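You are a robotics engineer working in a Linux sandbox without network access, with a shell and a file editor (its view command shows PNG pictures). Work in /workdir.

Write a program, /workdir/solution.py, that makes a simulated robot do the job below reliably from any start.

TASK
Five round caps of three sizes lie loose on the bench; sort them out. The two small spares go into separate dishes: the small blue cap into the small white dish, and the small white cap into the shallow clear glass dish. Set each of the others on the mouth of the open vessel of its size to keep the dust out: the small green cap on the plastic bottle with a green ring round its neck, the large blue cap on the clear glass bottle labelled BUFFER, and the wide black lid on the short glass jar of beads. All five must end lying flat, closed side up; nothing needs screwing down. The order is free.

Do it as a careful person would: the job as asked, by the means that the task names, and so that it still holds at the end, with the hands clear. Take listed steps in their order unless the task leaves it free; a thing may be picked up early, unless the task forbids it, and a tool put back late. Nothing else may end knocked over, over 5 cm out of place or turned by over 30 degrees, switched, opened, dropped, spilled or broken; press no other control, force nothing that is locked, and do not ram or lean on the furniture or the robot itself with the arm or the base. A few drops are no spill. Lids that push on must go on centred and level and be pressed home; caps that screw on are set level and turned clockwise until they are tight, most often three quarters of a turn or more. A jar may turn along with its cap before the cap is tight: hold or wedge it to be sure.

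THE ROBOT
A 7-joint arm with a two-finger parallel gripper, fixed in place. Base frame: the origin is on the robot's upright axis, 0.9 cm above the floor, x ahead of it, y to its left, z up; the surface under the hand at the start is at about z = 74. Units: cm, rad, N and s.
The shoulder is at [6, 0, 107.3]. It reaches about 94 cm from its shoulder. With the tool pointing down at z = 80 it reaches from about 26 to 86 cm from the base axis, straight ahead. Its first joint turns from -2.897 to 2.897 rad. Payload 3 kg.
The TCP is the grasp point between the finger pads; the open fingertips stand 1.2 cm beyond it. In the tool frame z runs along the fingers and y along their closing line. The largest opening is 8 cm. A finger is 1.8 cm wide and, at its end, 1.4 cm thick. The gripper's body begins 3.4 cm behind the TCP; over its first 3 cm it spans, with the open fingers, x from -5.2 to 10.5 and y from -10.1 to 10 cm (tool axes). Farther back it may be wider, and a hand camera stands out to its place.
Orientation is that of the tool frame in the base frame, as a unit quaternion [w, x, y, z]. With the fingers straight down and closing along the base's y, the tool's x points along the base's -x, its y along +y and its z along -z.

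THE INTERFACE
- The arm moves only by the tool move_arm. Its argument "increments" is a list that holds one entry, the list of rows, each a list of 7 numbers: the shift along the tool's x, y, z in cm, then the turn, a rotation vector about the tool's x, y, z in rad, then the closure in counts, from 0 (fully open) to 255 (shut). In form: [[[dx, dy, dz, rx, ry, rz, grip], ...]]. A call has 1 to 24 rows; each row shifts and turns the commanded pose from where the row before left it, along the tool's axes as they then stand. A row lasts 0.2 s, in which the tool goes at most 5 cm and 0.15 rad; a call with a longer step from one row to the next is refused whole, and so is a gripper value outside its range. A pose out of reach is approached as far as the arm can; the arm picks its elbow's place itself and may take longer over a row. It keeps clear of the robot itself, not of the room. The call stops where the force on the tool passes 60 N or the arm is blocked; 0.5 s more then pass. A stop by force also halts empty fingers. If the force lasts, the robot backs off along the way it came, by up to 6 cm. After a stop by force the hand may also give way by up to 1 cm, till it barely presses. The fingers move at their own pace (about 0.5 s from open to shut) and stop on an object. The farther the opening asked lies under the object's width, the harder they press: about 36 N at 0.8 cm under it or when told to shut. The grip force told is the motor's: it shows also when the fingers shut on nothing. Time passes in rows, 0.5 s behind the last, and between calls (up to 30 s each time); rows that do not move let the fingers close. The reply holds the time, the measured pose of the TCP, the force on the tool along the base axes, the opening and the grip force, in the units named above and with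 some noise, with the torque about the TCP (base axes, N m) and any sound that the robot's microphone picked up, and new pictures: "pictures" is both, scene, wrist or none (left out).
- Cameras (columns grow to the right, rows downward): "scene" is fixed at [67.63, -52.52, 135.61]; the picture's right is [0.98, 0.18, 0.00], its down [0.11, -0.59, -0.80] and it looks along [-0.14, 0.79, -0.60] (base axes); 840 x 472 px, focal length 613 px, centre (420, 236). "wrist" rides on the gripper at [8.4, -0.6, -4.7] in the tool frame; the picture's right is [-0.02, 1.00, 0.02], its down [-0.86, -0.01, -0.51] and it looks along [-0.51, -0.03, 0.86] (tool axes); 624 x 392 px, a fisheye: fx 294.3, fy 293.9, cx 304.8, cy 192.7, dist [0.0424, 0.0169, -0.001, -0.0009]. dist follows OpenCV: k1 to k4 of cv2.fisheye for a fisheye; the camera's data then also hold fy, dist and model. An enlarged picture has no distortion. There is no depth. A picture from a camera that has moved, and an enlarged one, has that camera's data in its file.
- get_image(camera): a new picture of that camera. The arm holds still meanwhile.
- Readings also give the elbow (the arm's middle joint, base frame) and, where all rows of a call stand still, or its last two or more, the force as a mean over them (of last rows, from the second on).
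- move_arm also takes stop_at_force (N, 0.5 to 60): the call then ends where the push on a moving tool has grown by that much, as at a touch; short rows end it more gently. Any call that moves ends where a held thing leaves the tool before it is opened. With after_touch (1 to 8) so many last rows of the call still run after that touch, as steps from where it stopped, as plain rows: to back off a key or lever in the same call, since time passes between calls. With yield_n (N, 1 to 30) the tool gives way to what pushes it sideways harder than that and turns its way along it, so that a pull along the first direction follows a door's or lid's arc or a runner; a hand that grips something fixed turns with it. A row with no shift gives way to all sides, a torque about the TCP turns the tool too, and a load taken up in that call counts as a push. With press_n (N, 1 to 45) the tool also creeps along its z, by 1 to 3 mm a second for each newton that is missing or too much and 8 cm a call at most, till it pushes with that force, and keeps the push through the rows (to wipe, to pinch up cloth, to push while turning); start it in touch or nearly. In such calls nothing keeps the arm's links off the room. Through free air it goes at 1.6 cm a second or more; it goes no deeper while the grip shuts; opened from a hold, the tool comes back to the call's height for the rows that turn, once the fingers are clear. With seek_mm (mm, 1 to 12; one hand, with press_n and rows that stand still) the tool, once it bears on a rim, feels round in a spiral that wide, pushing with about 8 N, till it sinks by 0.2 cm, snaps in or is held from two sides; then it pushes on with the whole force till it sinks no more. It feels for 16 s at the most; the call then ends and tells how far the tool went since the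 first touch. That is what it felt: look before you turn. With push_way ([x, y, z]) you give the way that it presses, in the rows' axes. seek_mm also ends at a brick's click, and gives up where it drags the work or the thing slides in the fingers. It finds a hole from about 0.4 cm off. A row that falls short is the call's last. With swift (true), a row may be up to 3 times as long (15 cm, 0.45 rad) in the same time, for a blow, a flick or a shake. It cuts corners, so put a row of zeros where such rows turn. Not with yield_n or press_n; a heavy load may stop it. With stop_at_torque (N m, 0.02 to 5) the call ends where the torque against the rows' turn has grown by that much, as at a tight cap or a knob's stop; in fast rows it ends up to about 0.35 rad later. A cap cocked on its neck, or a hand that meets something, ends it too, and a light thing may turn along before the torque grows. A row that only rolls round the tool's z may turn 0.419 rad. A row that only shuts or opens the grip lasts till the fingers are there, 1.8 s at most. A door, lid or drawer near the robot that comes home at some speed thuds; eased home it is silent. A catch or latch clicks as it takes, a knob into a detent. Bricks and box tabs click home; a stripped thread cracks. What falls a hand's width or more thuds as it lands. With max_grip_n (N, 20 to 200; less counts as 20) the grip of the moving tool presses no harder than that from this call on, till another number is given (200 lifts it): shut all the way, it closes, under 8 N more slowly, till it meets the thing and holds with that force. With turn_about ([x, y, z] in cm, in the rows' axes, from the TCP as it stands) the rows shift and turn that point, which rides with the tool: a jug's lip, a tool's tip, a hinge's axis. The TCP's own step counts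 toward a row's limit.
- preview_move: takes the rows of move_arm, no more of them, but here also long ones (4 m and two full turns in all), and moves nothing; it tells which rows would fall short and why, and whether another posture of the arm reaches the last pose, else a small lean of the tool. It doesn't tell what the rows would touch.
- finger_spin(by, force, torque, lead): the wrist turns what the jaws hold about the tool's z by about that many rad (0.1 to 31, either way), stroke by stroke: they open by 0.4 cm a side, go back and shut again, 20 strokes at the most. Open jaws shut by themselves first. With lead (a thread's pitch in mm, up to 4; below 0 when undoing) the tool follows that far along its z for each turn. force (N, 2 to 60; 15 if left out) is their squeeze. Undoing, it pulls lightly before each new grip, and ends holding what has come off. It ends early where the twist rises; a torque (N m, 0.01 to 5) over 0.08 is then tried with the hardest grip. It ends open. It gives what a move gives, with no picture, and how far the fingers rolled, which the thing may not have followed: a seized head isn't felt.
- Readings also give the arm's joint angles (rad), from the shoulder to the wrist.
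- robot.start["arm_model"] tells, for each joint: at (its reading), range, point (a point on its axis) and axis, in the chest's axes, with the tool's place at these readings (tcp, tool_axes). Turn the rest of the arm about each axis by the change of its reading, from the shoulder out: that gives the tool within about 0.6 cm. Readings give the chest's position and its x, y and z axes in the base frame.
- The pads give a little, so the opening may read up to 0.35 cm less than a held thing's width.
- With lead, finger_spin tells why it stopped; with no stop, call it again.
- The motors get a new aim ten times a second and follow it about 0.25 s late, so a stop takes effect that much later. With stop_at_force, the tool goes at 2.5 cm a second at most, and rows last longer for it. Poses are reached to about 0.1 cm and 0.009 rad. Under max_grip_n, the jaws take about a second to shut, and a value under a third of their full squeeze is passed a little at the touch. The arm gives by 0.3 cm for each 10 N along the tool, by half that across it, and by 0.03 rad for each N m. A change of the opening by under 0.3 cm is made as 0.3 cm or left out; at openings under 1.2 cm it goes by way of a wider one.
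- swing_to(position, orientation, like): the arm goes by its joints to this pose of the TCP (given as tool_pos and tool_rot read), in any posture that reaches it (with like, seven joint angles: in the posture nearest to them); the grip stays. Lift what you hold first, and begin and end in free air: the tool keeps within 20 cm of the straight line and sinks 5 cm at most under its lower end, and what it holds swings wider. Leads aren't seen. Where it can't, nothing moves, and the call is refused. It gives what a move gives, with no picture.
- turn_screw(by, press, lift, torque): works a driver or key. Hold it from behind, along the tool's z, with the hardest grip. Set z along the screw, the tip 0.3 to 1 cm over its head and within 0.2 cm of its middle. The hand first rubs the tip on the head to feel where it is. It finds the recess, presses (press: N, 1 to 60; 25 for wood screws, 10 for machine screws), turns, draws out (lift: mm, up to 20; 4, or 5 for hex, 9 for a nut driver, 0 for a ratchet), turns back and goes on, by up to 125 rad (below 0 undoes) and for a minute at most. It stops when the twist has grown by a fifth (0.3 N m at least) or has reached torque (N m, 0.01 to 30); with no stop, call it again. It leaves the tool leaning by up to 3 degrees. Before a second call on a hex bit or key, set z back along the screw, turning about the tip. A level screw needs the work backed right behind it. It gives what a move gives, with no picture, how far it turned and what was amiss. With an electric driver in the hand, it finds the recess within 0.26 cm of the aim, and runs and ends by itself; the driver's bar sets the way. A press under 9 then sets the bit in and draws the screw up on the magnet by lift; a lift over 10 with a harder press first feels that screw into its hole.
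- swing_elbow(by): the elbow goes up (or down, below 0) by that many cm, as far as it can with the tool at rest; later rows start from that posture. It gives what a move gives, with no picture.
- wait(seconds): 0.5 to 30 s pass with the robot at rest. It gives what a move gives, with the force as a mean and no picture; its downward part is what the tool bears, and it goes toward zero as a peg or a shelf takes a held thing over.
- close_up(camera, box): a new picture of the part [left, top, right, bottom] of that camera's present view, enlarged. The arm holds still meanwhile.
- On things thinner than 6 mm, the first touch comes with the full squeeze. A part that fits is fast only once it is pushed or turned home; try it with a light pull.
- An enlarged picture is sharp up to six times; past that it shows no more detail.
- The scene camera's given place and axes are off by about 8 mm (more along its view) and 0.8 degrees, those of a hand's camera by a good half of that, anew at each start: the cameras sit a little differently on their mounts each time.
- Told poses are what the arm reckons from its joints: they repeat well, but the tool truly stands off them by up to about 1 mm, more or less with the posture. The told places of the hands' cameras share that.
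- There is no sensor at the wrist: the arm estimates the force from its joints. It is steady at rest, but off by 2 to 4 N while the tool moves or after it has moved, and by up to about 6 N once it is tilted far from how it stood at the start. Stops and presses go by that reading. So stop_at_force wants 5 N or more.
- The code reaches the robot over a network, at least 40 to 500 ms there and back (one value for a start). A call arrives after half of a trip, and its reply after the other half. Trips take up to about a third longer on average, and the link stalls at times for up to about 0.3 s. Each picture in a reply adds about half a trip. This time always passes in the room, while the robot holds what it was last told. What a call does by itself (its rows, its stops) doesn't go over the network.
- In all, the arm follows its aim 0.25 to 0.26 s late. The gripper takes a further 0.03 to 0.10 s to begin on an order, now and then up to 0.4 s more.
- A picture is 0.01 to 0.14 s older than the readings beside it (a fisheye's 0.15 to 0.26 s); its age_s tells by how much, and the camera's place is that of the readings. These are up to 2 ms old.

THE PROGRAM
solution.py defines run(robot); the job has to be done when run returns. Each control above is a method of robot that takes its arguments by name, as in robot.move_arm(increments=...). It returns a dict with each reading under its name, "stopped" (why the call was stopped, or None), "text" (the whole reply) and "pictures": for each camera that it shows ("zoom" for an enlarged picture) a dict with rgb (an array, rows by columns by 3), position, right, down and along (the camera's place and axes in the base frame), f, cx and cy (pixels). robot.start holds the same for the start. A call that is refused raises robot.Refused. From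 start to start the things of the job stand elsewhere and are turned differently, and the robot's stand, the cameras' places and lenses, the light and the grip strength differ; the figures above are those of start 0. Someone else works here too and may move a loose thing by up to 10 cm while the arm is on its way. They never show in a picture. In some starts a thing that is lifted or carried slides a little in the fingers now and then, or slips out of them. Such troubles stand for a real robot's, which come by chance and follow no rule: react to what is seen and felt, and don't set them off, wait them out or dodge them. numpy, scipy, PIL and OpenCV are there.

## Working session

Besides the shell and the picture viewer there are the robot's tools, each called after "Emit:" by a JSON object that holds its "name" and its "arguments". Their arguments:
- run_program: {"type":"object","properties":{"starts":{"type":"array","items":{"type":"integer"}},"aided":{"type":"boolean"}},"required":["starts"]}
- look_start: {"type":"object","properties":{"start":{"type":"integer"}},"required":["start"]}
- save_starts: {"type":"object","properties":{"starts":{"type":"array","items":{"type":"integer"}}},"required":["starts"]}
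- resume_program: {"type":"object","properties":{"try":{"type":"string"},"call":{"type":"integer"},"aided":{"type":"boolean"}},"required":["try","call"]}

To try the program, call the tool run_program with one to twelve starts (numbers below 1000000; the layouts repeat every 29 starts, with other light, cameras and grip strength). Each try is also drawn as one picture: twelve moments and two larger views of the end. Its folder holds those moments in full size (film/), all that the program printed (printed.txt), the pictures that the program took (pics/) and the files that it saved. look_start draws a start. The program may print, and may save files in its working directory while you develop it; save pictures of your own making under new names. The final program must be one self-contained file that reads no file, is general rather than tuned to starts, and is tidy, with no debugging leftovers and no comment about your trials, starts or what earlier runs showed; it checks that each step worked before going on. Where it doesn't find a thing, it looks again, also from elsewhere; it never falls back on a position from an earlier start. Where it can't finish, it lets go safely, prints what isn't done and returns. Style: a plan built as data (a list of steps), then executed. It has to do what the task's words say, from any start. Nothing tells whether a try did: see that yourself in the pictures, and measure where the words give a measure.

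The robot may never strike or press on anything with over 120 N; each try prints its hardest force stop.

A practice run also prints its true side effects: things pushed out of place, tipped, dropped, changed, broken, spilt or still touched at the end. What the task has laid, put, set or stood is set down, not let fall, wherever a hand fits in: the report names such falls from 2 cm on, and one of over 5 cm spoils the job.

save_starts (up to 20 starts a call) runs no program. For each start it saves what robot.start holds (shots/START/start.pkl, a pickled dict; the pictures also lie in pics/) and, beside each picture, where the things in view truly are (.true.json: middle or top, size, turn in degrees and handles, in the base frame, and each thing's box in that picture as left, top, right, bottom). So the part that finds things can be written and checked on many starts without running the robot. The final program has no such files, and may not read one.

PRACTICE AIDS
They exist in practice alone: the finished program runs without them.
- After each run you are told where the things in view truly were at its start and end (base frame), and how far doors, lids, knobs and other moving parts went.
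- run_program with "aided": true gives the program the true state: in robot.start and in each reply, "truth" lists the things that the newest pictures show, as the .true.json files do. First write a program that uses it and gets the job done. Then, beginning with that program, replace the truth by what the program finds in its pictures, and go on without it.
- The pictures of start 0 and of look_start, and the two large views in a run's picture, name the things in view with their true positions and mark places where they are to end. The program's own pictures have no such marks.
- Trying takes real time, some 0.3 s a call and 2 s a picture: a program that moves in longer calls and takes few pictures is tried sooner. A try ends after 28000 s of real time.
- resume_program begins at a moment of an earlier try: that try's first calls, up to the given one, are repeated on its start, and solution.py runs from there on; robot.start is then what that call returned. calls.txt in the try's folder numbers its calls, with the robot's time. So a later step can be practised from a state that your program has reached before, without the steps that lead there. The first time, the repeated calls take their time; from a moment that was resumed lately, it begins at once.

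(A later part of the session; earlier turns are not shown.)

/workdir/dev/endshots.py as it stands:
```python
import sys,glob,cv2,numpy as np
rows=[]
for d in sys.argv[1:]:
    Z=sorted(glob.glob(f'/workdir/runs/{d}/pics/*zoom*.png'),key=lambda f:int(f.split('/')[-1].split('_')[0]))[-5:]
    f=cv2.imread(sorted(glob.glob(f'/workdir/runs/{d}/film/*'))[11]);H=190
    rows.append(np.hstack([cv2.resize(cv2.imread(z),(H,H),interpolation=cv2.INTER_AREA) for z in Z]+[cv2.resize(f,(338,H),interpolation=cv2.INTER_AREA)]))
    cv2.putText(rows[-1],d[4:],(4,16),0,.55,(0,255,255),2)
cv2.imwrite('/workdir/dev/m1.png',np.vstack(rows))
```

View /workdir/dev/m2.png

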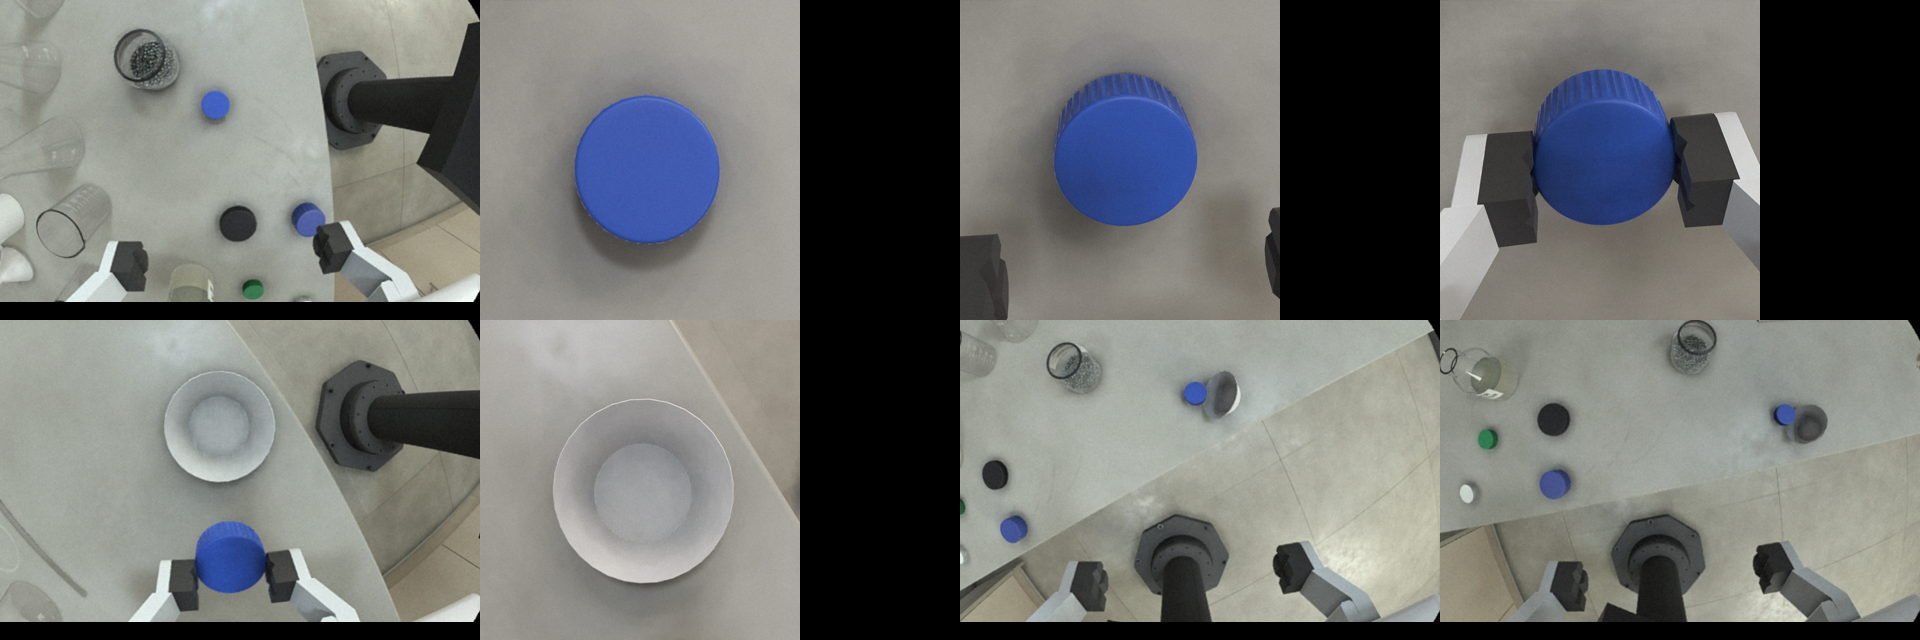

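View /workdir/runs/027_start4023/film.png

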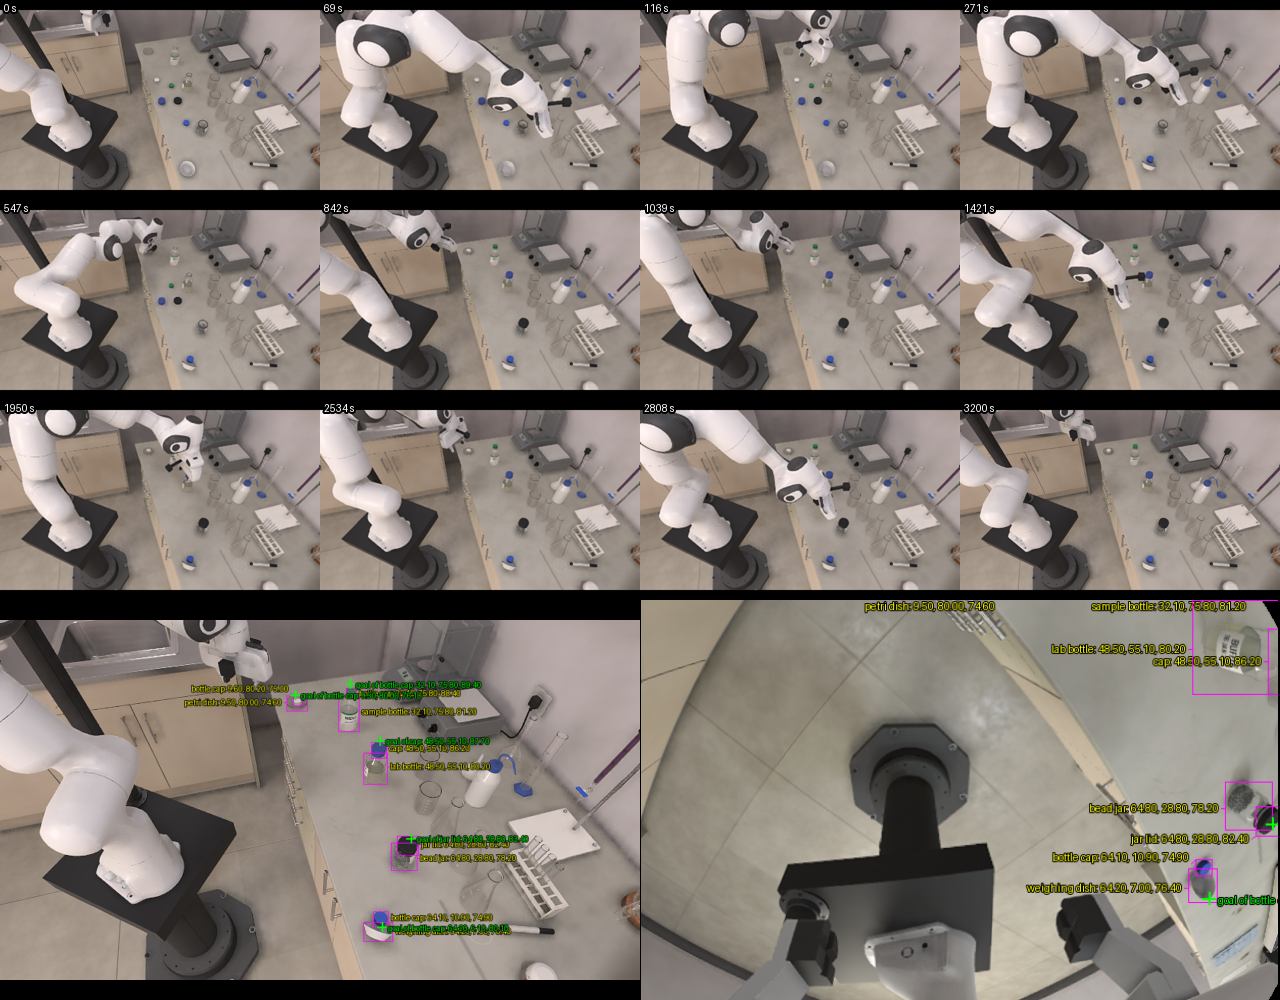

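View /workdir/dev/m1.png

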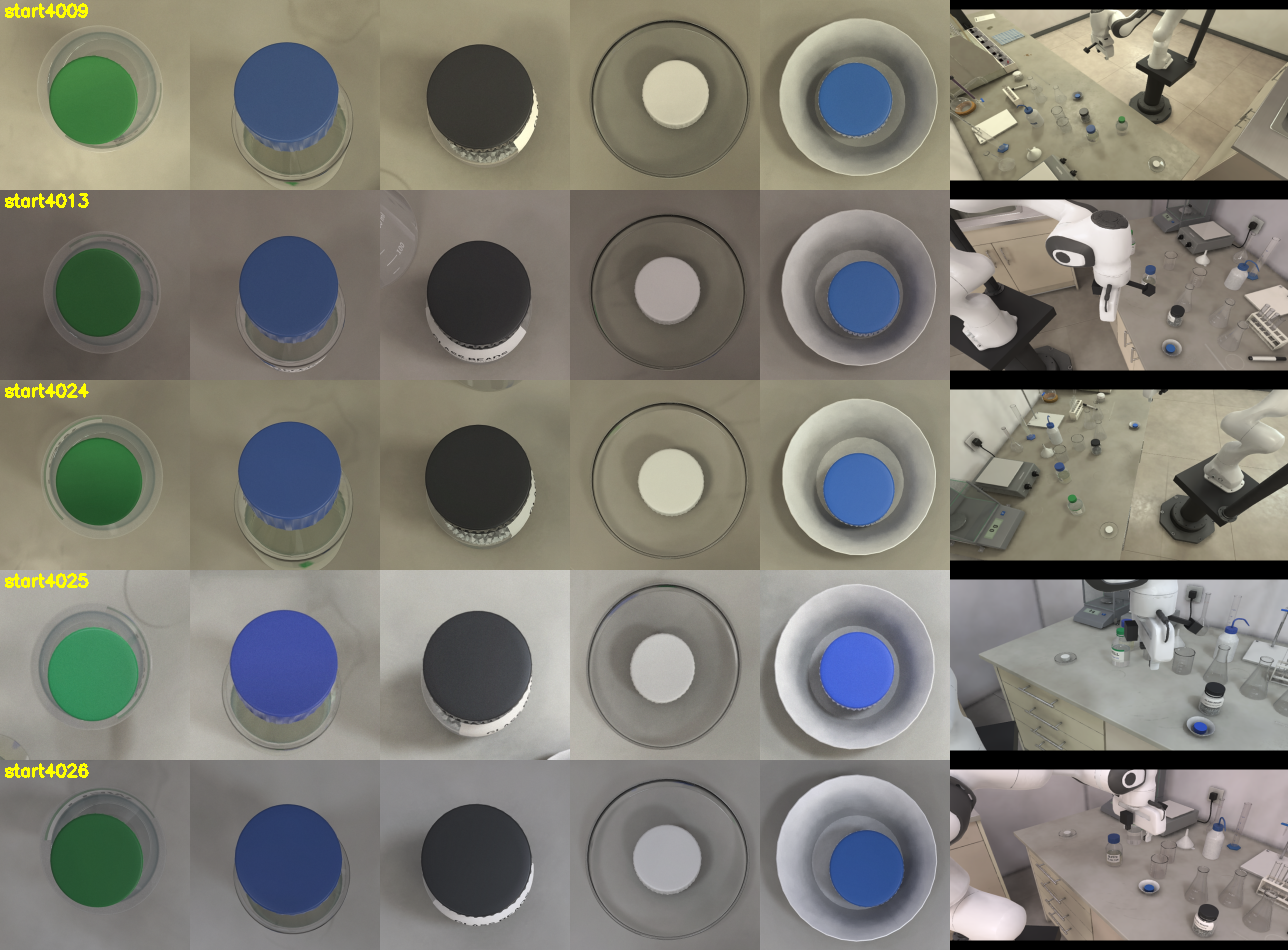

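```bash
cd /workdir && python3 dev/endshots.py 027_start4027 027_start4028 027_start4029 027_start4030; for s in 4009 4013 4024 4025 4026 4027 4028 4029 4030; do echo $s: $(cat runs/027_start$s/printed.txt); done; sed -n 362,760p solution.py
```

```text
4009: All five caps are sorted.
4013: All five caps are sorted.
4024: All five caps are sorted.
4025: All five caps are sorted.
4026: All five caps are sorted.
4027: All five caps are sorted.
4028: All five caps are sorted.
4029: All five caps are sorted.
4030: All five caps are sorted.

    @property
    def sink(self):
        return self.kind.sink * self.scale

    @property
    def upward(self):
        return self.axis * np.copysign(1, self.axis[2])

    @property
    def lean(self):
        return np.arccos(min(self.upward[2], 1.0))

    @property
    def flat(self):
        return self.lean < 0.17

    @property
    def upright(self):
        return self.axis[2] > 0.7

    @property
    def on_edge(self):
        return abs(self.axis[2]) <= 0.7

    @property
    def half_height(self):
        """How far a cap reaches under and over its middle."""
        return self.depth / 2 * np.cos(self.lean) + self.radius * np.sin(self.lean)

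    def shifted(self, shift):
        return replace(self, centre=self.centre + shift)

    def laid_flat(self):
        """A leaning cap as it would lie on the level of its lowest point."""
        return replace(self.shifted((self.depth / 2 - self.half_height) * UP), axis=np.copysign(UP, self.axis[2]))

    def changed(self, change):
        """The thing after a shift (3 numbers), a growth (1) and a turn (3)."""
        return Thing(self.kind, self.centre + change[:3], self.scale * (1 + change[3]), turn(change[4:]) @ self.axis)

    def carried(self, old_pose, new_pose):
        """The thing after riding with the tool from one pose to another."""
        rotation = new_pose[1] @ old_pose[1].T
        return replace(self, centre=new_pose[0] + rotation @ (self.centre - old_pose[0]), axis=rotation @ self.axis)

    def columns(self):
        """Upright cylinders (x, y, radius, top) that enclose the thing."""
        x, y, z = self.centre
        if self.kind.form == "cap":
            return [(x, y, self.radius, z + self.half_height)]
        shoulder = self.foot + 0.78 * self.kind.top * self.scale
        return [(x, y, self.kind.girth * self.scale, shoulder), (x, y, self.radius + 0.3, self.mouth)]

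    def spokes(self, count):
        """Unit vectors all round the axis."""
        ring = heading(np.linspace(0, 2 * np.pi, count, endpoint=False))
        half_way = self.axis + np.copysign(UP, self.axis[2])
        return ring - 2 * np.outer(ring @ half_way, half_way) / (half_way @ half_way)

    def edge_points(self):
        """Points round the rounded edges of the outlined part: first the lower edge, then the upper."""
        bevel = min(0.06 * self.scale, self.depth / 2)
        profile = np.array([(self.radius, bevel - self.depth / 2), (self.radius - bevel, -self.depth / 2),
                            (self.radius, self.depth / 2 - bevel), (self.radius - bevel, self.depth / 2)])
        points = profile[:, :1, None] * self.spokes(180) + profile[:, 1:, None] * self.upward
        return self.centre + points.reshape(-1, 3)


def on_mouth(cap, home):
    """The cap as it stands, level, with its lower edge at the height of the mouth."""
    return replace(cap, centre=at_height(home.centre, home.mouth + cap.depth / 2), axis=UP)


def seated(cap, home):
    """The cap as it lies in the end."""
    return on_mouth(cap, home).shifted(-home.sink * UP)


def sample(image, pixels):
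    pixels = pixels.astype(np.float32)
    return cv2.remap(image, pixels[..., 0], pixels[..., 1], cv2.INTER_LINEAR)


def disc(width):
    return cv2.getStructuringElement(cv2.MORPH_ELLIPSE, (width, width))


class View:
    """A picture of the hand's camera. mount is the camera's shift and turn off its told pose, in the tool's axes."""

    def __init__(self, picture, tool, mount):
        self.rgb = picture["rgb"].astype(np.float32)
        self.told_position = np.array(picture["position"], float)
        self.told_axes = np.array([picture["right"], picture["down"], picture["along"]], float).T
        self.focal = np.array([picture["f"], picture.get("fy", picture["f"])])
        self.middle = np.array([picture["cx"], picture["cy"]]) - 0.5
        self.dist = picture.get("dist")
        self.tool, self.mount = tool, mount
        self.usable = np.ones(self.rgb.shape[:2], np.float32)
        self.masks = {}
        if self.dist is not None:
            black, _ = ndimage.label(cv2.blur(self.rgb.max(2), (3, 3)) < 12)
            corners = [label for label in black[[0, 0, -1, -1], [0, -1, 0, -1]] if label]
            self.usable[ndimage.binary_dilation(np.isin(black, corners), iterations=5)] = 0

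    @property
    def position(self):
        return self.told_position + self.tool @ self.mount[:3]

    @property
    def axes(self):
        return turn(self.tool @ self.mount[3:]) @ self.told_axes

    def project(self, points):
        local = (points - self.position) @ self.axes
        if self.dist is None:
            return self.middle + self.focal * local[..., :2] / np.maximum(local[..., 2:], 0.1)
        aside = np.linalg.norm(local[..., :2], axis=-1, keepdims=True) + 1e-9
        angle = np.arctan2(aside, local[..., 2:]).clip(max=1.6)
        bent = angle * np.polyval([*self.dist[::-1], 1], angle ** 2)
        return self.middle + self.focal * local[..., :2] * bent / aside

    def pixels_per_cm(self, point):
        return self.focal[0] / np.linalg.norm(point - self.position)

    def hide(self, points):
        """Marks what lies behind these points as not seen."""
        hull = cv2.convexHull(self.project(points).clip(-5000, 5000).astype(np.int32))
        cv2.fillConvexPoly(self.usable, hull, 0)

    def mask(self, look):
        """From 0 to 1, how much each pixel has that look."""
        if look not in self.masks:
            logs = np.log(cv2.GaussianBlur(self.rgb, (0, 0), 0.7) + 8)
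            grey = logs.mean(2)
            cast = np.median((logs - grey[..., None])[self.usable > 0], axis=0)
            red, green, blue = (logs - cast).transpose(2, 0, 1)
            if look == "blue":
                strength = (blue - np.maximum(red, green) - 0.12) / 0.2
            elif look == "green":
                strength = (green - np.maximum(red, blue) - 0.06) / 0.12
            elif look == "light":
                strength = (grey - cv2.erode(cv2.medianBlur(grey, 5), disc(17)) - 0.1) / 0.12
            elif look == "dark":
                strength = ((cv2.dilate(cv2.medianBlur(grey, 5), disc(21)) - grey - 0.3) / 0.25).clip(0, 1)
                strength -= self.mask("blue")
            elif look == "dark line":
                strength = (cv2.morphologyEx(grey, cv2.MORPH_BLACKHAT, disc(11)) - 0.2) / 0.25
            elif look == "faint":
                strength = (cv2.morphologyEx(grey, cv2.MORPH_BLACKHAT, disc(9)) - 0.03) / 0.1
            else:
                strength = (cv2.morphologyEx(grey, cv2.MORPH_GRADIENT, disc(5)) - 0.055) / 0.05
            self.masks[look] = (strength.clip(0, 1) * self.usable).astype(np.float32)
        return self.masks[look]


class Eye:
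    """Takes pictures with the hand's camera."""

    def __init__(self, robot, arm):
        self.robot, self.arm = robot, arm
        self.mount = np.zeros(6)
        self.first_pose = arm.pose
        self.first_view = View(robot.start["pictures"]["wrist"], arm.axes, self.mount)

    @property
    def place(self):
        """Where the camera sits in the tool frame."""
        return (self.first_view.position - self.first_pose[0]) @ self.first_pose[1]

    def view_of(self, picture, held):
        """The picture, with the fingers and the held cap marked as being in the way."""
        position, axes = self.arm.pose
        view, jaw = View(picture, axes, self.mount), self.arm.width / 2
        rim = 0.2 if view.dist is None else 0.6
        tip = box_points((-0.9 - rim, 0.9 + rim), (jaw - rim, jaw + 1.4 + rim), (FINGERTIP + rim, -0.9))
        root = box_points((-1.1 - rim, 1.1 + rim), (jaw + 1 - rim, jaw + 2.7 + rim), (-2.5, -3.5))
        for part in (tip, np.vstack([tip[tip[:, 2] < -0.5], root])):
            for side in (-1, 1):
                view.hide(position + part * (1, side, 1) @ axes.T)
        if held:
            view.hide(replace(held, scale=1.08 * held.scale).edge_points())
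        return view

    def look(self, held=None):
        self.arm.rest()
        return self.view_of(self.robot.get_image(camera="wrist")["pictures"]["wrist"], held)

    def close_up(self, thing, held=None):
        self.arm.rest()
        point = thing.carried(self.arm.pose, self.first_pose).centre
        size = np.array(self.first_view.usable.shape[::-1])
        middle = self.first_view.project(point).clip(4, size - 4)
        half = np.minimum((thing.radius + 2.0) * self.first_view.pixels_per_cm(point), np.minimum(middle, size - middle))
        box = [int(edge) for edge in (*(middle - half), *(middle + half))]
        return self.view_of(self.robot.close_up(camera="wrist", box=box)["pictures"]["zoom"], held)


# ---------------------------------------------------------------- fitting outlines

CONTRASTS = {"blue": (-0.6, -0.4, 1.0), "green": (-0.7, 1.0, -0.3),
             "dark": (-0.33,) * 3, "faint": (-0.33,) * 3, "light": (0.33,) * 3}
HOLLOW = 3.0      # a cap's face with more hollowness than this is its open side


def doubts(aside=0.0, height=0.0, size=0.0, lean=0.0, spin=0.0):
    """How far a guess of a thing may be off, in the order of Thing.changed."""
    return np.array([aside, aside, height, size, lean, lean, spin])


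@dataclass
class Edges:
    """Where a thing's outline was found in a view."""
    view: View
    indices: np.ndarray   # into the thing's edge points
    pixels: np.ndarray
    normals: np.ndarray
    sought: int           # at how many points it should have shown

    def misses(self, thing):
        """In pixels, how far the thing's outline lies outside the edges found."""
        return ((self.view.project(thing.edge_points()[self.indices]) - self.pixels) * self.normals).sum(1)

    def slopes(self, thing):
        """How the misses follow a change of the thing, and how a change of the camera's mount."""
        points = thing.edge_points()[self.indices]
        pixels = self.view.project(points + 0.01 * np.eye(4, 3, -1)[:, None])
        shift = ((pixels[1:] - pixels[0]) * self.normals).sum(2).T / 0.01
        spoke, ray = points - thing.centre, points - self.view.position
        return (np.column_stack([shift, (shift * spoke).sum(1), np.cross(spoke, shift)]),
                -np.hstack([shift @ self.view.tool, np.cross(ray, shift) @ self.view.tool]))

    def support(self, thing):
        """The part of the outline in sight that lies on edges."""
        slack = max(1.0, 0.06 * self.view.pixels_per_cm(thing.centre))
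        return (np.abs(self.misses(thing)) < slack).sum() / max(self.sought, 24)


def find_edges(view, thing, reach):
    """Looks for the thing's outline within reach cm of where it should be."""
    normals = heading(np.linspace(0, 2 * np.pi, 72, endpoint=False))[:, :2]
    projected = view.project(thing.edge_points())
    reaches, half = projected @ normals.T, len(projected) // 2
    indices, upper_edge = reaches.argmax(0), half + reaches[half:].argmax(0)
    white_cap = (thing.kind.colour, thing.kind.form) == ("light", "cap")
    shaded = white_cap and view.dist is None      # near the hand it may look lighter or darker than the bench
    if shaded:
        indices, normals = np.concatenate([indices, upper_edge]), np.vstack([normals, normals])
    elif white_cap and not thing.on_edge:
        indices = upper_edge
    density = view.pixels_per_cm(thing.centre)
    span = max(reach * density, 2.0) + 2
    steps = np.arange(-span, span + 0.01, 0.5)
    lines = projected[indices, None] + steps[:, None] * normals[:, None]
    across = normals[:, None, ::-1] * (1, -1) * max(0.6, 0.02 * density)
    colours = np.mean([sample(view.rgb, lines + k * across) for k in (-2, -1, 0, 1, 2)], axis=0)
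    by_hue = thing.kind.colour in ("blue", "green") and view.dist is None
    brightness = colours.mean(2) if by_hue else colours.mean((1, 2))[:, None]
    inside = colours @ CONTRASTS[thing.kind.colour] / (brightness + 10)
    fall = -2 * ndimage.gaussian_filter1d(inside, 1.5, axis=1, order=1)
    if shaded:
        fall = np.abs(ndimage.gaussian_filter1d(fall, 1.5, axis=1))
    peak = 4 + (fall * (1 - 0.5 * (steps / span) ** 2))[:, 4:-4].argmax(1)
    before, at, after = (fall[np.arange(len(peak)), peak + k] for k in (-1, 0, 1))
    offset = steps[peak] + 0.25 * (before - after) / np.minimum(before - 2 * at + after, -1e-9)
    visible = sample(view.usable, lines).min(1) > 0.99
    found = visible & (at > 0.012) & (at >= np.maximum(before, after))
    pixels = projected[indices] + offset[:, None] * normals
    return Edges(view, indices[found], pixels[found], normals[found], int(visible.sum()))


def robust_step(misses, slopes, gone):
    """The step that brings the misses toward zero in spite of outliers, and keeps gone + step small."""
    step = np.zeros(len(gone))
    for _ in range(10 if len(misses) else 0):
        errors = np.abs(misses + slopes @ step)
        usual = max(0.7, 2 * np.median(errors))
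        weighted = slopes.T / (1 + (errors / usual) ** 2) ** 2 / (4 * usual ** 2)
        step = -np.linalg.solve(weighted @ slopes + np.eye(len(gone)), weighted @ misses + gone)
    return step


def fit_all(things, views, doubt, reaches, mount_doubt=(0,) * 6):
    """Fits the things to the views, and corrects the views' common mount along with them.

    Gives each thing with its support in each view.
    """
    doubt = np.concatenate([mount_doubt, np.tile(doubt, len(things))])
    gone = np.zeros(len(doubt))
    for reach in reaches:
        found = [[find_edges(view, thing, reach) for view in views] for thing in things]
        misses, slopes = [], []
        for index, thing in enumerate(things):
            for edges in found[index]:
                rows = np.zeros((len(edges.indices), len(doubt)))
                rows[:, 6 + 7 * index:13 + 7 * index], rows[:, :6] = edges.slopes(thing)
                blur = 0.5 + 0.01 * edges.view.pixels_per_cm(thing.centre)
                misses.append(edges.misses(thing) / blur)
                slopes.append(rows * doubt / blur)
        step = robust_step(np.concatenate(misses), np.vstack(slopes), gone)
        gone += step
        views[0].mount += (step * doubt)[:6]
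        things = [thing.changed(change) for thing, change in zip(things, (step * doubt)[6:].reshape(-1, 7))]
    return [(thing, np.array([edges.support(thing) for edges in each])) for thing, each in zip(things, found)]


def fit(guess, views, doubt, reaches=(0.6, 0.3, 0.12)):
    """The thing fitted to the views, and its support in the three that show it best."""
    thing, supports = fit_all([guess], views, doubt, reaches)[0]
    return thing, np.sort(supports)[-3:].mean()


def best_fit(guesses, views, doubt, reaches=(0.6, 0.4, 0.25, 0.12)):
    """Tries the guesses in turn till one fits well."""
    fits = []
    for guess in guesses:
        fits.append(fit(guess, views, doubt, reaches))
        if fits[-1][1] > 0.8:
            break
    return max(fits, key=lambda pair: pair[1])


def or_askew(cap, support, views, floor, scale):
    """The cap and its support; or, if it fits clearly better, one that leans on something or stands on its edge there."""
    if support > 0.85:
        return cap, support
    guesses = [Thing(cap.kind, cap.centre, scale, np.cos(lean) * UP + np.sin(lean) * heading(yaw))
               for lean, spacing in ((0.5, 60), (np.pi / 2, 30)) for yaw in np.radians(spacing * np.arange(6))]
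    fits = [fit(guess.shifted(max(0, floor + guess.half_height - cap.centre[2]) * UP), views,
                doubts(aside=0.7, height=0.3, size=0.01, lean=0.2, spin=0.3), (0.6, 0.4, 0.25, 0.12)) for guess in guesses]
    askew, askew_support = max(fits, key=lambda pair: pair[1])
    return (askew, askew_support) if askew_support > max(support + 0.15, 0.8) and not askew.flat else (cap, support)


def round_about(thing, *distances):
    """The thing, and copies of it in rings round its place."""
    shifts = [distance * heading(angle) for ring, distance in enumerate(distances, 1)
              for angle in np.linspace(0, 2 * np.pi, 6 * ring, endpoint=False)]
    return [thing] + [thing.shifted(shift) for shift in shifts]


def hollowness(view, cap):
    """How strong an edge runs round within the cap's upper face, as the wall of its open side makes."""
    radii = np.arange(0.7 * cap.radius, cap.radius - 0.09, 0.01)
    points = cap.centre + cap.depth / 2 * cap.upward + radii[:, None] * cap.spokes(180)[:, None]
    grey = np.log(sample(view.rgb, view.project(points)).mean(2) + 8)
    return np.median(np.abs(ndimage.gaussian_filter(grey, (2, 2), order=(0, 1), mode=("wrap", "nearest"))).max(1)) * 100


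# ---------------------------------------------------------------- knowing the bench

SURE, LIKELY = 1.3, 1.05      # scores of a find: its likeness plus the support of its outline


class Grid:
    """A level grid over a part of the bench, on which views are laid over one another."""

    def __init__(self, area, cell):
        self.low, self.cell = area[0], cell
        self.knots = np.ceil((area[1] - self.low) / (8 * cell)).astype(int)

    def overlay(self, views, look, height):
        """The mean of the views' masks on the plane at that height, and how many views see each cell."""
        xs, ys = (self.low[i] + self.cell * (8 * np.arange(self.knots[i]) + 3.5) for i in (0, 1))
        points = np.stack(np.broadcast_arrays(xs[None], ys[:, None], height), axis=-1)
        total = count = 0
        for view in views:
            pixels = cv2.resize(view.project(points).astype(np.float32), None, fx=8, fy=8)
            total += cv2.remap(view.mask(look), pixels, None, cv2.INTER_LINEAR)
            count += cv2.remap(view.usable, pixels, None, cv2.INTER_LINEAR)
        return total / np.maximum(count, 3), count

    def band_mean(self, image, inner, outer):
        """For each cell, the image's mean over the ring between these radii."""
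        reach = int(outer / self.cell) + 2
        distance = np.hypot(*np.mgrid[-reach:reach + 1, -reach:reach + 1])
        kernel = np.minimum(outer / self.cell + 0.5 - distance, distance - inner / self.cell + 0.5).clip(0, 1)
        return cv2.filter2D(image, -1, kernel / kernel.sum(), borderType=cv2.BORDER_CONSTANT)

    def likeness(self, views, kind, height, scale):
        """For each cell, how well the views show that kind standing there on a bench of that height."""
        radius, band = kind.radius * scale, kind.band * scale
        look = "dark line" if kind.colour == "dark" and band else kind.colour
        level = kind.level + (kind.depth / 2 if kind.colour == "light" else 0)
        image, _ = self.overlay(views, look, height + level * scale)
        outside = self.band_mean(image, radius + 0.25, radius + 0.65)
        if not band:
            return self.band_mean(image, radius - 0.6, radius - 0.1) - outside
        inside = self.band_mean(image, radius - band - 0.6, radius - band - 0.2)
        return self.band_mean(image, radius - band, radius) - (inside + outside) / 2


class Bench:
    """What is known of the bench within an area: its height, the things of the job and the clutter."""

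    def __init__(self, area, start_height):
        self.area, self.start_height = area, start_height
        self.height, self.scale = None, 1.05
```

```bash
cd /workdir && sed -n 760,1160p solution.py
```

```text
        self.height, self.scale = None, 1.05
        self.things = {}
        self.stands = []         # places where things have stood, which are surely on the bench
        self.skyline = 0         # the heights of all else that has been seen, in cells of 1 cm (y, x)
        self.clutter = None      # the distance to that (z, y, x)

    @property
    def travel_height(self):
        """A height of the TCP at which the hand clears all things."""
        if self.height is None:
            return self.start_height
        return self.height + self.scale * max(kind.top for kind in KINDS.values()) + 6.5

    def known(self, name):
        if name not in self.things:
            raise Trouble(f"the {name} is not to be found")
        return self.things[name]

    def is_covered(self, vessel):
        return any(thing.kind.form == "cap" and apart(thing.centre, vessel.centre) < 2 for thing in self.things.values())

    def find_height(self, views):
        """Takes the height at which the views agree best on the coloured caps."""
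        grid = Grid(self.area, 0.4)
        kinds = [kind for kind in KINDS.values() if kind.form == "cap" and kind.colour in ("blue", "green")]
        self.height = max(self.start_height - np.arange(20, 52), key=lambda height: sum(
            grid.likeness(views, kind, height, self.scale).max() for kind in kinds))

    def candidates(self, views, kind, base, count=6):
        """The likeliest places of that kind standing at the height base, each with its likeness."""
        grid = Grid(self.area, 0.14 if kind.band else 0.25)
        sizes = self.scale * (np.linspace(0.94, 1.06, 7) if kind.band else np.ones(1))
        scores = np.array([grid.likeness(views, kind, base, size) for size in sizes])
        best, found = scores.max(0), []
        for _ in range(count):
            row, column = np.unravel_index(best.argmax(), best.shape)
            size = sizes[scores[:, row, column].argmax()]
            centre = at_height(grid.low + grid.cell * np.array([column, row]), base + kind.level * size)
            found.append((best[row, column], Thing(kind, centre, size)))
            cv2.circle(best, (int(column), int(row)), int(2.5 / grid.cell), -1, -1)
        taken = [thing for thing in self.things.values() if kind.form != "cap" or thing.kind.form == "cap"]
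        return [(likeness, guess) for likeness, guess in found if likeness > 0.12 and all(
            np.linalg.norm(guess.centre - other.centre) > 2.5 or abs(guess.radius - other.radius) > 1.3 for other in taken)]

    def identify(self, views, kind, base, slack=1, least_score=LIKELY):
        """The thing of that kind at the height base, or None; slack widens the bounds on its height and size."""
        best, best_score = None, least_score - 0.25 * (kind.colour == "faint")
        for rank, (likeness, guess) in enumerate(self.candidates(views, kind, base)):
            thing, support = fit(guess, views, slack * doubts(aside=0.5, height=0.4, size=0.04))
            if kind.form == "cap" and slack == 1 and rank < 3:
                thing, support = or_askew(thing, support, views, self.height, self.scale)
            error = max(abs(thing.foot - base) / (0.9 + 0.03 * kind.level), abs(thing.scale / self.scale - 1) / 0.09)
            if (error < slack or not thing.flat) and support > 0.6 / slack and likeness + support * slack > best_score:
                best, best_score = thing, likeness + support * slack
        return best

    def find(self, views, names, **bounds):
        """Looks for the named things anew; what is not seen is forgotten."""
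        for name in names:
            self.things.pop(name, None)
        for name in filter(names.__contains__, KINDS):
            thing = self.identify(views, KINDS[name], self.height, **bounds)
            if thing:
                self.things[name] = thing

    def find_capped(self, views, name, vessel_name):
        """Looks for a cap on top of its vessel, whose neck it would hide."""
        kind = KINDS[vessel_name]
        cap = self.identify(views, KINDS[name], self.height + (kind.top - kind.sink / 2) * self.scale)
        if cap:
            self.things[name] = cap
            self.things[vessel_name] = Thing(kind, at_height(cap.centre, self.height + kind.level * self.scale), self.scale)

    def adjust(self, views):
        """Fits the known things and the camera's mount together, and takes the bench's height from them."""
        fits = fit_all(list(self.things.values()), views, doubts(aside=1.0, height=1.0, size=0.05),
                       (1.0, 0.7, 0.5, 0.3, 0.2, 0.12), mount_doubt=(0.4, 0.4, 0.4, 0.008, 0.008, 0.008))
        self.things = {name: thing for name, (thing, supports) in zip(self.things, fits) if np.sort(supports)[-2] > 0.6}
        if self.things:
            self.height = np.median([thing.foot for thing in self.things.values()])
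            self.scale = np.median([thing.scale for thing in self.things.values()])

    def map_clutter(self, views):
        """Whatever else stands about shows as edges on which the views agree."""
        grid, heights = Grid(self.area, 1 / 3), 0
        for level in np.arange(1, 32, 0.5):
            agreement, count = grid.overlay(views, "edge", self.height + level)
            _, labels, stats, _ = cv2.connectedComponentsWithStats(((agreement > 0.85) & (count > 5.5)).astype(np.uint8))
            heights = np.where((labels > 0) & (stats[:, cv2.CC_STAT_AREA] > 12)[labels], level, heights)
        self.skyline = np.maximum(self.skyline, ndimage.maximum_filter(heights, 3)[::3, ::3])
        places = grid.low + np.stack(np.indices(self.skyline.shape)[::-1], axis=-1)
        for thing in self.things.values():
            self.skyline[apart(places, thing.centre) < max(column[2] for column in thing.columns()) + 2.5] = 0
        flare = -4.5 * np.hypot(*np.mgrid[-3:4, -3:4])      # a flask is wider at its foot than at its rim
        heights = ndimage.grey_dilation(self.skyline, structure=flare)
        heights[0, 0] = 1
        self.clutter = ndimage.distance_transform_edt(np.arange(45)[:, None, None] >= heights)

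    def gap_to_clutter(self, points):
        cells = (points - at_height(self.area[0], self.height))[..., ::-1]
        return ndimage.map_coordinates(self.clutter, np.moveaxis(cells, -1, 0), order=1, mode="nearest") - 0.5

    def gap_to_things(self, points, but=(), berth=0):
        """Distance from each point to the nearest thing of the job, the tall ones taken berth cm wider."""
        nearest = np.full(points.shape[:-1], 20.0)
        for name, thing in self.things.items():
            for x, y, radius, top in thing.columns() if name not in but else ():
                aside = np.hypot(points[..., 0] - x, points[..., 1] - y) - radius - berth * (thing.kind.form == "vessel")
                above = points[..., 2] - top
                outside = np.hypot(np.maximum(aside, 0), np.maximum(above, 0))
                nearest = np.minimum(nearest, outside + np.minimum(np.maximum(aside, above), 0))
        return nearest

    def free_spots(self, model, count=6):
        """Places on the bench, within easy reach, with the most room round them."""
        rim = cv2.convexHull(np.array(self.stands)[:, :2].astype(np.float32))
        xs, ys = (np.arange(*ends, 2.0).tolist() for ends in self.area.T)
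        spots = np.array([(x, y, self.height) for x in xs for y in ys if cv2.pointPolygonTest(rim, (x, y), False) >= 0])
        low, high = (np.minimum(self.gap_to_things(spots + level * UP), self.gap_to_clutter(spots + level * UP))
                     for level in (0.5, 12))
        scores = 3 * np.minimum(low, 9) + np.minimum(high, 18) - 0.2 * np.abs(model.polar(spots)[1] - 58)
        chosen = []
        for _ in range(count):
            chosen.append(spots[scores.argmax()])
            scores[apart(spots, chosen[-1]) < 5] = -np.inf
        return chosen


# ---------------------------------------------------------------- choosing the hand's attitude and way

YAWS = np.radians(np.arange(0, 360, 3))
TILTS = np.radians([0, 12, 20, 25, 30, 35, 40, 45, 50])
BEST_TILT = np.radians(20)          # a cap that stands along the pads' grooves is apt to cling to them
TILT_COSTS = np.maximum(2.2 * (BEST_TILT - TILTS), 0.5 * (TILTS - BEST_TILT))
TURNING_TILTS = np.radians([53, 30, 5, -15, -32])
JOINT_ROOM = 0.08                   # kept to the joints' limits
LOOK_BACK = 6.0                     # from this far back, the camera looks down past the fingers
JAW_ROOM = 1.4                      # how much wider than a cap the jaws open to take it
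FULL_BITE, SMALL_BITE, LEAST_BITE = 1.4, 0.55, 0.3      # how far down a cap's side the fingers reach
ROOMY, SNUG, TIGHT = 1.0, 0.5, 0.1  # marks of attitudes, roughly their gap to the nearest thing


@dataclass
class Approach:
    """How a cap is to be taken, and where it goes then."""
    bite: float
    tilt: float
    taking: np.ndarray           # the marks of the yaws where it lies
    remedy: str = None           # what has to be done first, if it cannot go to its home in that grip
    putting: np.ndarray = None   # the marks of the yaws at its home
    shift: np.ndarray = None     # off the middle of its home


def grip_point(cap, bite, yaw, tilt):
    """Where the TCP goes so that the fingers reach that far down the cap's side."""
    tip = np.maximum(cap.half_height - bite - 1.2 * np.abs(np.sin(tilt)), 0.3 - cap.half_height)
    return cap.centre + np.multiply.outer(tip + finger_drop(tilt), UP) - 0.5 * np.sin(tilt)[..., None] * heading(yaw)


def bite_for(home):
    """The fingers do not fit into the bowl, so its cap is held by the very top."""
    return SMALL_BITE if home.kind.form == "bowl" else FULL_BITE


def opening_for(cap):
    return 2 * cap.radius + JAW_ROOM


def best_tilt(marks):
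    """The index of the tilt to choose, given the best mark of each."""
    return (np.where(marks > TIGHT, marks, -np.inf) - TILT_COSTS).argmax()


class Planner:
    """Finds attitudes and ways in which the arm keeps clear of what is known to be on the bench."""

    def __init__(self, model, bench):
        self.model, self.bench = model, bench

    def gaps(self, positions, yaws, tilts, outline, but=(), berth=0):
        """For each pose, the gap between the arm (with that outline of the hand) and all else, and the joints' room."""
        room, joints = self.model.solve(positions, yaws, tilts)
        gaps, reached = np.full(len(room), -np.inf), room > JOINT_ROOM
        hand = positions[reached, None] + outline @ tool_axes(yaws, tilts)[reached].transpose(0, 2, 1)
        forearm, radii = self.model.forearm(joints)[reached], FOREARM[:, 2] + 0.3
        things, clutter = (np.minimum(gap(hand).min(1), (gap(forearm) - radii).min(1))
                           for gap in (partial(self.bench.gap_to_things, but=but, berth=berth), self.bench.gap_to_clutter))
        clutter = np.maximum(clutter, 0.5 + 0.2 * clutter)      # the map shows the clutter larger than it is
        gaps[reached] = np.minimum.reduce([things, clutter, (forearm[..., 2] - radii).min(1) - self.bench.height])
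        return gaps, room

    def marks(self, tool_at, tilts, opening, but):
        """For each tilt and yaw, how good that attitude is at the place tool_at(yaw, tilt); -inf if out of reach."""
        tilts, yaws = (grid.ravel() for grid in np.meshgrid(tilts, YAWS, indexing="ij"))
        low = tool_at(yaws, tilts)
        high = low * (1, 1, 0) + self.bench.travel_height * UP
        gap, room = self.gaps(low, yaws, tilts, hand_points(opening), but)
        for positions in (high, high - LOOK_BACK * heading(yaws)):
            room = np.minimum(room, self.model.solve(positions, yaws, tilts)[0])
        marks = np.minimum(gap, 1.4) + 0.04 * np.minimum(gap, 6) + 0.5 * (np.minimum(room, 0.5) - 0.5)
        return np.where(room > JOINT_ROOM, marks, -np.inf).reshape(-1, len(YAWS))

    def landings(self, name, home_name):
        """Places for the cap, as shifts off the middle of its home, and the marks at each.

        Where the middle of the wide dish is hard to get at, its near half will do.
        """
        cap, home = self.bench.known(name), self.bench.known(home_name)

        def marks_at(shift):
            tool_at = partial(grip_point, seated(cap, home).shifted(shift), bite_for(home))
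            return self.marks(tool_at, TILTS, opening_for(cap), [name, home_name]) - 0.1 * shift.any()

        shifts = [np.zeros(3)]
        marks = [marks_at(shifts[0])]
        if home.kind.form == "dish" and marks[0].max() < ROOMY:
            bearings = self.model.polar(home.centre)[0] + np.radians([105, 135, 180, 225, 255])
            shifts += list(0.55 * (home.radius - cap.radius) * heading(bearings))
            marks += map(marks_at, shifts[1:])
        if home.kind.form == "bowl" and marks[0][TILTS <= BEST_TILT].max() > TIGHT:
            marks[0][TILTS > BEST_TILT] = -np.inf      # a steeper hand keeps the cap too far from the bowl's floor
        return shifts, np.array(marks)

    def approach(self, name, home_name):
        """How to take the cap."""
        cap = self.bench.known(name)
        toward, skew = (heading(YAWS + angle) @ cap.axis * (not cap.flat) for angle in (0, np.pi / 2))
        if not cap.upright:
            turning = self.marks(partial(grip_point, cap, cap.radius), TURNING_TILTS, opening_for(cap), [name]).min(0)
            turning[(toward > 0) | (np.abs(skew) > 0.06)] = -np.inf
            if turning.max() > SNUG:
                return Approach(cap.radius, TURNING_TILTS[0], turning, "tip_over")
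        for bite in (FULL_BITE, LEAST_BITE):
            taking = self.marks(partial(grip_point, cap, bite), TILTS, opening_for(cap), [name])
            taking[:, np.abs(skew) > 0.1] = -np.inf
            if taking.max() > TIGHT:
                break
        shifts, putting = self.landings(name, home_name)
        if min(taking.max(), putting.max()) <= TIGHT:
            raise Trouble("there is no room or reach for the hand")
        both = np.minimum(taking.max(1), putting.max((0, 2)))
        best, good_enough = best_tilt(both), max(TIGHT, min(ROOMY, taking.max(), putting.max()) - 0.3)
        if cap.upright and cap.flat and bite == FULL_BITE and both[best] > good_enough:
            place = putting[:, best].max(1).argmax()
            return Approach(bite_for(self.bench.known(home_name)), TILTS[best], taking[best],
                            putting=putting[place, best], shift=shifts[place])
        best = best_tilt(taking.max(1))
        return Approach(bite, TILTS[best], taking[best], "lay_aside")

    def lowest_heights(self, positions, yaws, tilts, outline):
        """For each pose, how far down the TCP may go with that outline well clear of everything."""
        bottom = self.bench.height + 1.5 - (tool_axes(yaws, tilts)[:, 2] @ outline.T).min()
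        heights = np.arange(self.bench.travel_height, bottom, -1.0)
        lowered = np.array([at_height(position, height) for height in heights for position in positions])
        gap, _ = self.gaps(lowered, np.tile(yaws, len(heights)), np.tile(tilts, len(heights)), outline, berth=3)
        free = np.logical_and.accumulate(gap.reshape(len(heights), -1) > 2)
        return heights[np.maximum(free.sum(0) - 1, 0)]


# ---------------------------------------------------------------- the job

HOVER = 3.0       # how high over its home a cap is held while the home is measured
RELEASE = 0.7     # how much the jaws open to let a cap go
SEAT_TRIES = [np.zeros(3), *0.1 * heading(np.arange(6) * np.pi / 3), *0.2 * heading(np.arange(10) * np.pi / 5)]

# Viewpoints: bearing off the middle of the work, distance from the shoulder, the hand's roll, its tilt.
FIRST_LOOKS = [(bearing, 46, -np.pi, 0.45) for bearing in np.linspace(-0.6, 0.6, 5)]
MORE_LOOKS = ([(bearing, 70, -np.pi, 0.7) for bearing in np.linspace(0.52, -0.52, 6)]
              + [(bearing, 57, -np.pi, 0.6) for bearing in np.linspace(-0.62, 0.62, 6)]
              + [(0.3, 55, -1.6, 0.3), (0.15, 56, 0.0, 0.5), (-0.15, 60, 0.0, 0.0), (-0.3, 55, 1.5, 0.3)])


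@dataclass
class Grip:
    """A cap in the fingers."""
    name: str
    cap: Thing       # as measured ...
    pose: tuple      # ... with the tool in this pose
    trail: list = field(default_factory=list)      # the poses through which it has been carried


class Job:
    """Carries out the steps of the plan; a step that does not work out raises Trouble."""

    def __init__(self, robot):
        self.arm = Arm(robot)
        self.model = self.arm.model
        self.eye = Eye(robot, self.arm)
        scene, start_height = robot.start["pictures"]["scene"], self.arm.position[2]
        drop = start_height - 33 - scene["position"][2]      # the scene camera is aimed at the middle of the work
        self.bearing = self.model.polar(scene["position"] + np.multiply(scene["along"], drop / scene["along"][2]))[0]
        corners = [self.model.point_at(self.bearing + bearing, distance, 0)[:2]
                   for bearing in np.linspace(-1.1, 1.1, 9) for distance in (25, 104)]
        self.bench = Bench(np.array([np.min(corners, 0), np.max(corners, 0)]), start_height)
        self.planner = Planner(self.model, self.bench)
        self.placed = {}        # cap: home, for the caps that are set down there
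        self.approach = None    # of the cap that was taken last
        self.grip = None
        self.stale = True       # whether things may stand otherwise than when last surveyed
        self.swings = cycle((0.1, -0.1, 0.25, -0.25))      # of the viewpoints, for looking again

    @property
    def held(self):
        """The cap in the fingers, where it is now."""
        return self.grip and self.grip.cap.carried(self.grip.pose, self.arm.pose)

    def tool_for(self, centre, yaw, tilt):
        """Where the TCP is when the held cap's middle is there."""
        return centre - tool_axes(yaw, tilt) @ ((self.held.centre - self.arm.position) @ self.arm.axes)

    # ------------------------------------------------------------ getting about

    def route(self, goal, yaw, tilt):
        """Poses on the way to that pose, or to one over it.

        The empty hand goes high over all things. A cap is kept as low as they allow, so that it cannot fall far.
        """
        here = self.arm.position
        begin, end = (at_height(place, max(place[2], self.bench.travel_height)) for place in (here, goal))
        positions, yaws, tilts = self.model.way((begin, *self.arm.yaw_and_tilt), (end, yaw, tilt))
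        if self.grip:
            outline = np.vstack([hand_points(self.arm.width), (self.held.edge_points()[::10] - here) @ self.arm.axes])
            heights = self.planner.lowest_heights(positions, yaws, tilts, outline)
            heights[[0, -1]] = np.maximum(heights[[0, -1]], (here[2], goal[2]))
            positions[:, 2] = ndimage.grey_closing(ndimage.maximum_filter1d(heights, 3), 5)
        return self.arm.through(zip(positions, tool_axes(yaws, tilts)))

    def travel(self, route):
        if self.grip:
            self.grip.trail += route
        self.arm.follow(route)

    def go_over(self, tool_at, tilt, marks, hover=0.0):
        """Travels to where the camera looks down on the place tool_at(yaw, tilt), in the best yaw that the arm accepts."""
        rolls = self.model.roll(self.model.polar(tool_at(YAWS, np.full(len(YAWS), tilt)))[0], YAWS)
        roll = self.model.roll(self.model.polar(self.arm.position)[0], self.arm.yaw_and_tilt[0])
        ranking = np.argsort(0.04 * np.abs(rolls - roll) - marks)
        for yaw in YAWS[ranking[marks[ranking] > TIGHT][:20]]:
            low, axes = tool_at(yaw, tilt), tool_axes(yaw, tilt)
            route = self.route(low + hover * UP - LOOK_BACK * heading(yaw), yaw, tilt)
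            if self.arm.can_follow(route + glide((at_height(low, route[-1][0][2]), axes), (low, axes), 3.0)):
                self.travel(route)
                self.check_vessels()
                return yaw
        raise Trouble("no attitude of the hand reaches there")

    def come_down(self, goal):
        """From the place of the look, goes over the goal and down to it."""
        self.travel(self.route(goal, *self.arm.yaw_and_tilt))
        self.arm.lower_to(goal)

    # ------------------------------------------------------------ looking

    def tour(self, looks, height, swing=0.0):
        """Pictures from those of the viewpoints that are in reach."""
        views = []
        for bearing, distance, roll, tilt in looks:
            bearing += self.bearing + swing
            route = self.route(self.model.point_at(bearing, distance, height), bearing + np.pi - roll, tilt)
            if self.arm.can_follow(route):
                self.travel(route)
                views.append(self.eye.look())
        if len(views) < 2:
            raise Trouble("the viewpoints are out of reach")
        return views

    def find_bench(self):
        """Finds the bench's height and the camera's true place by the coloured caps; gives the views."""
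        bench, views = self.bench, [self.eye.look()]
        caps = [name for name, kind in KINDS.items() if kind.form == "cap"]
        for swing in (0.0, 0.45, -0.45):
            views += self.tour(FIRST_LOOKS, bench.travel_height, swing)
            bench.find_height(views)
            bench.find(views, [name for name in caps if KINDS[name].colour in ("blue", "green")], slack=3)
            if bench.things:
                bench.adjust(views)
            if len(bench.things) >= 2:
                bearings = [self.model.polar(thing.centre)[0] for thing in bench.things.values()]
                self.bearing = (self.bearing + np.mean(bearings)) / 2
                views += self.tour(MORE_LOOKS, bench.travel_height + 6)
                bench.adjust(views)
                bench.find(views, caps, slack=2)
                bench.adjust(views)
                return views
            bench.height = None
        raise Trouble("no caps are to be seen")

    def pinpoint(self, name, views):
        """Adds a close view of the thing to the views, and measures it by them."""
        def doubt(thing):
            return doubts(aside=0.5, height=0.15, size=0.03, lean=0.0 if thing.flat else 0.05, spin=0.2)

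        guess = self.bench.known(name)
        views.append(self.eye.close_up(guess, self.held))
        thing, support = best_fit(round_about(guess, 0.7), views[:1], doubt(guess))
        if guess.kind.form == "cap" and len(views) == 1:
            if guess.flat:
                thing, support = or_askew(thing, support, views, self.bench.height, self.bench.scale)
            else:
                flat = replace(guess, scale=self.bench.scale).laid_flat()
                thing, support = max((thing, support), fit(flat, views, doubt(flat)), key=lambda pair: pair[1])
```

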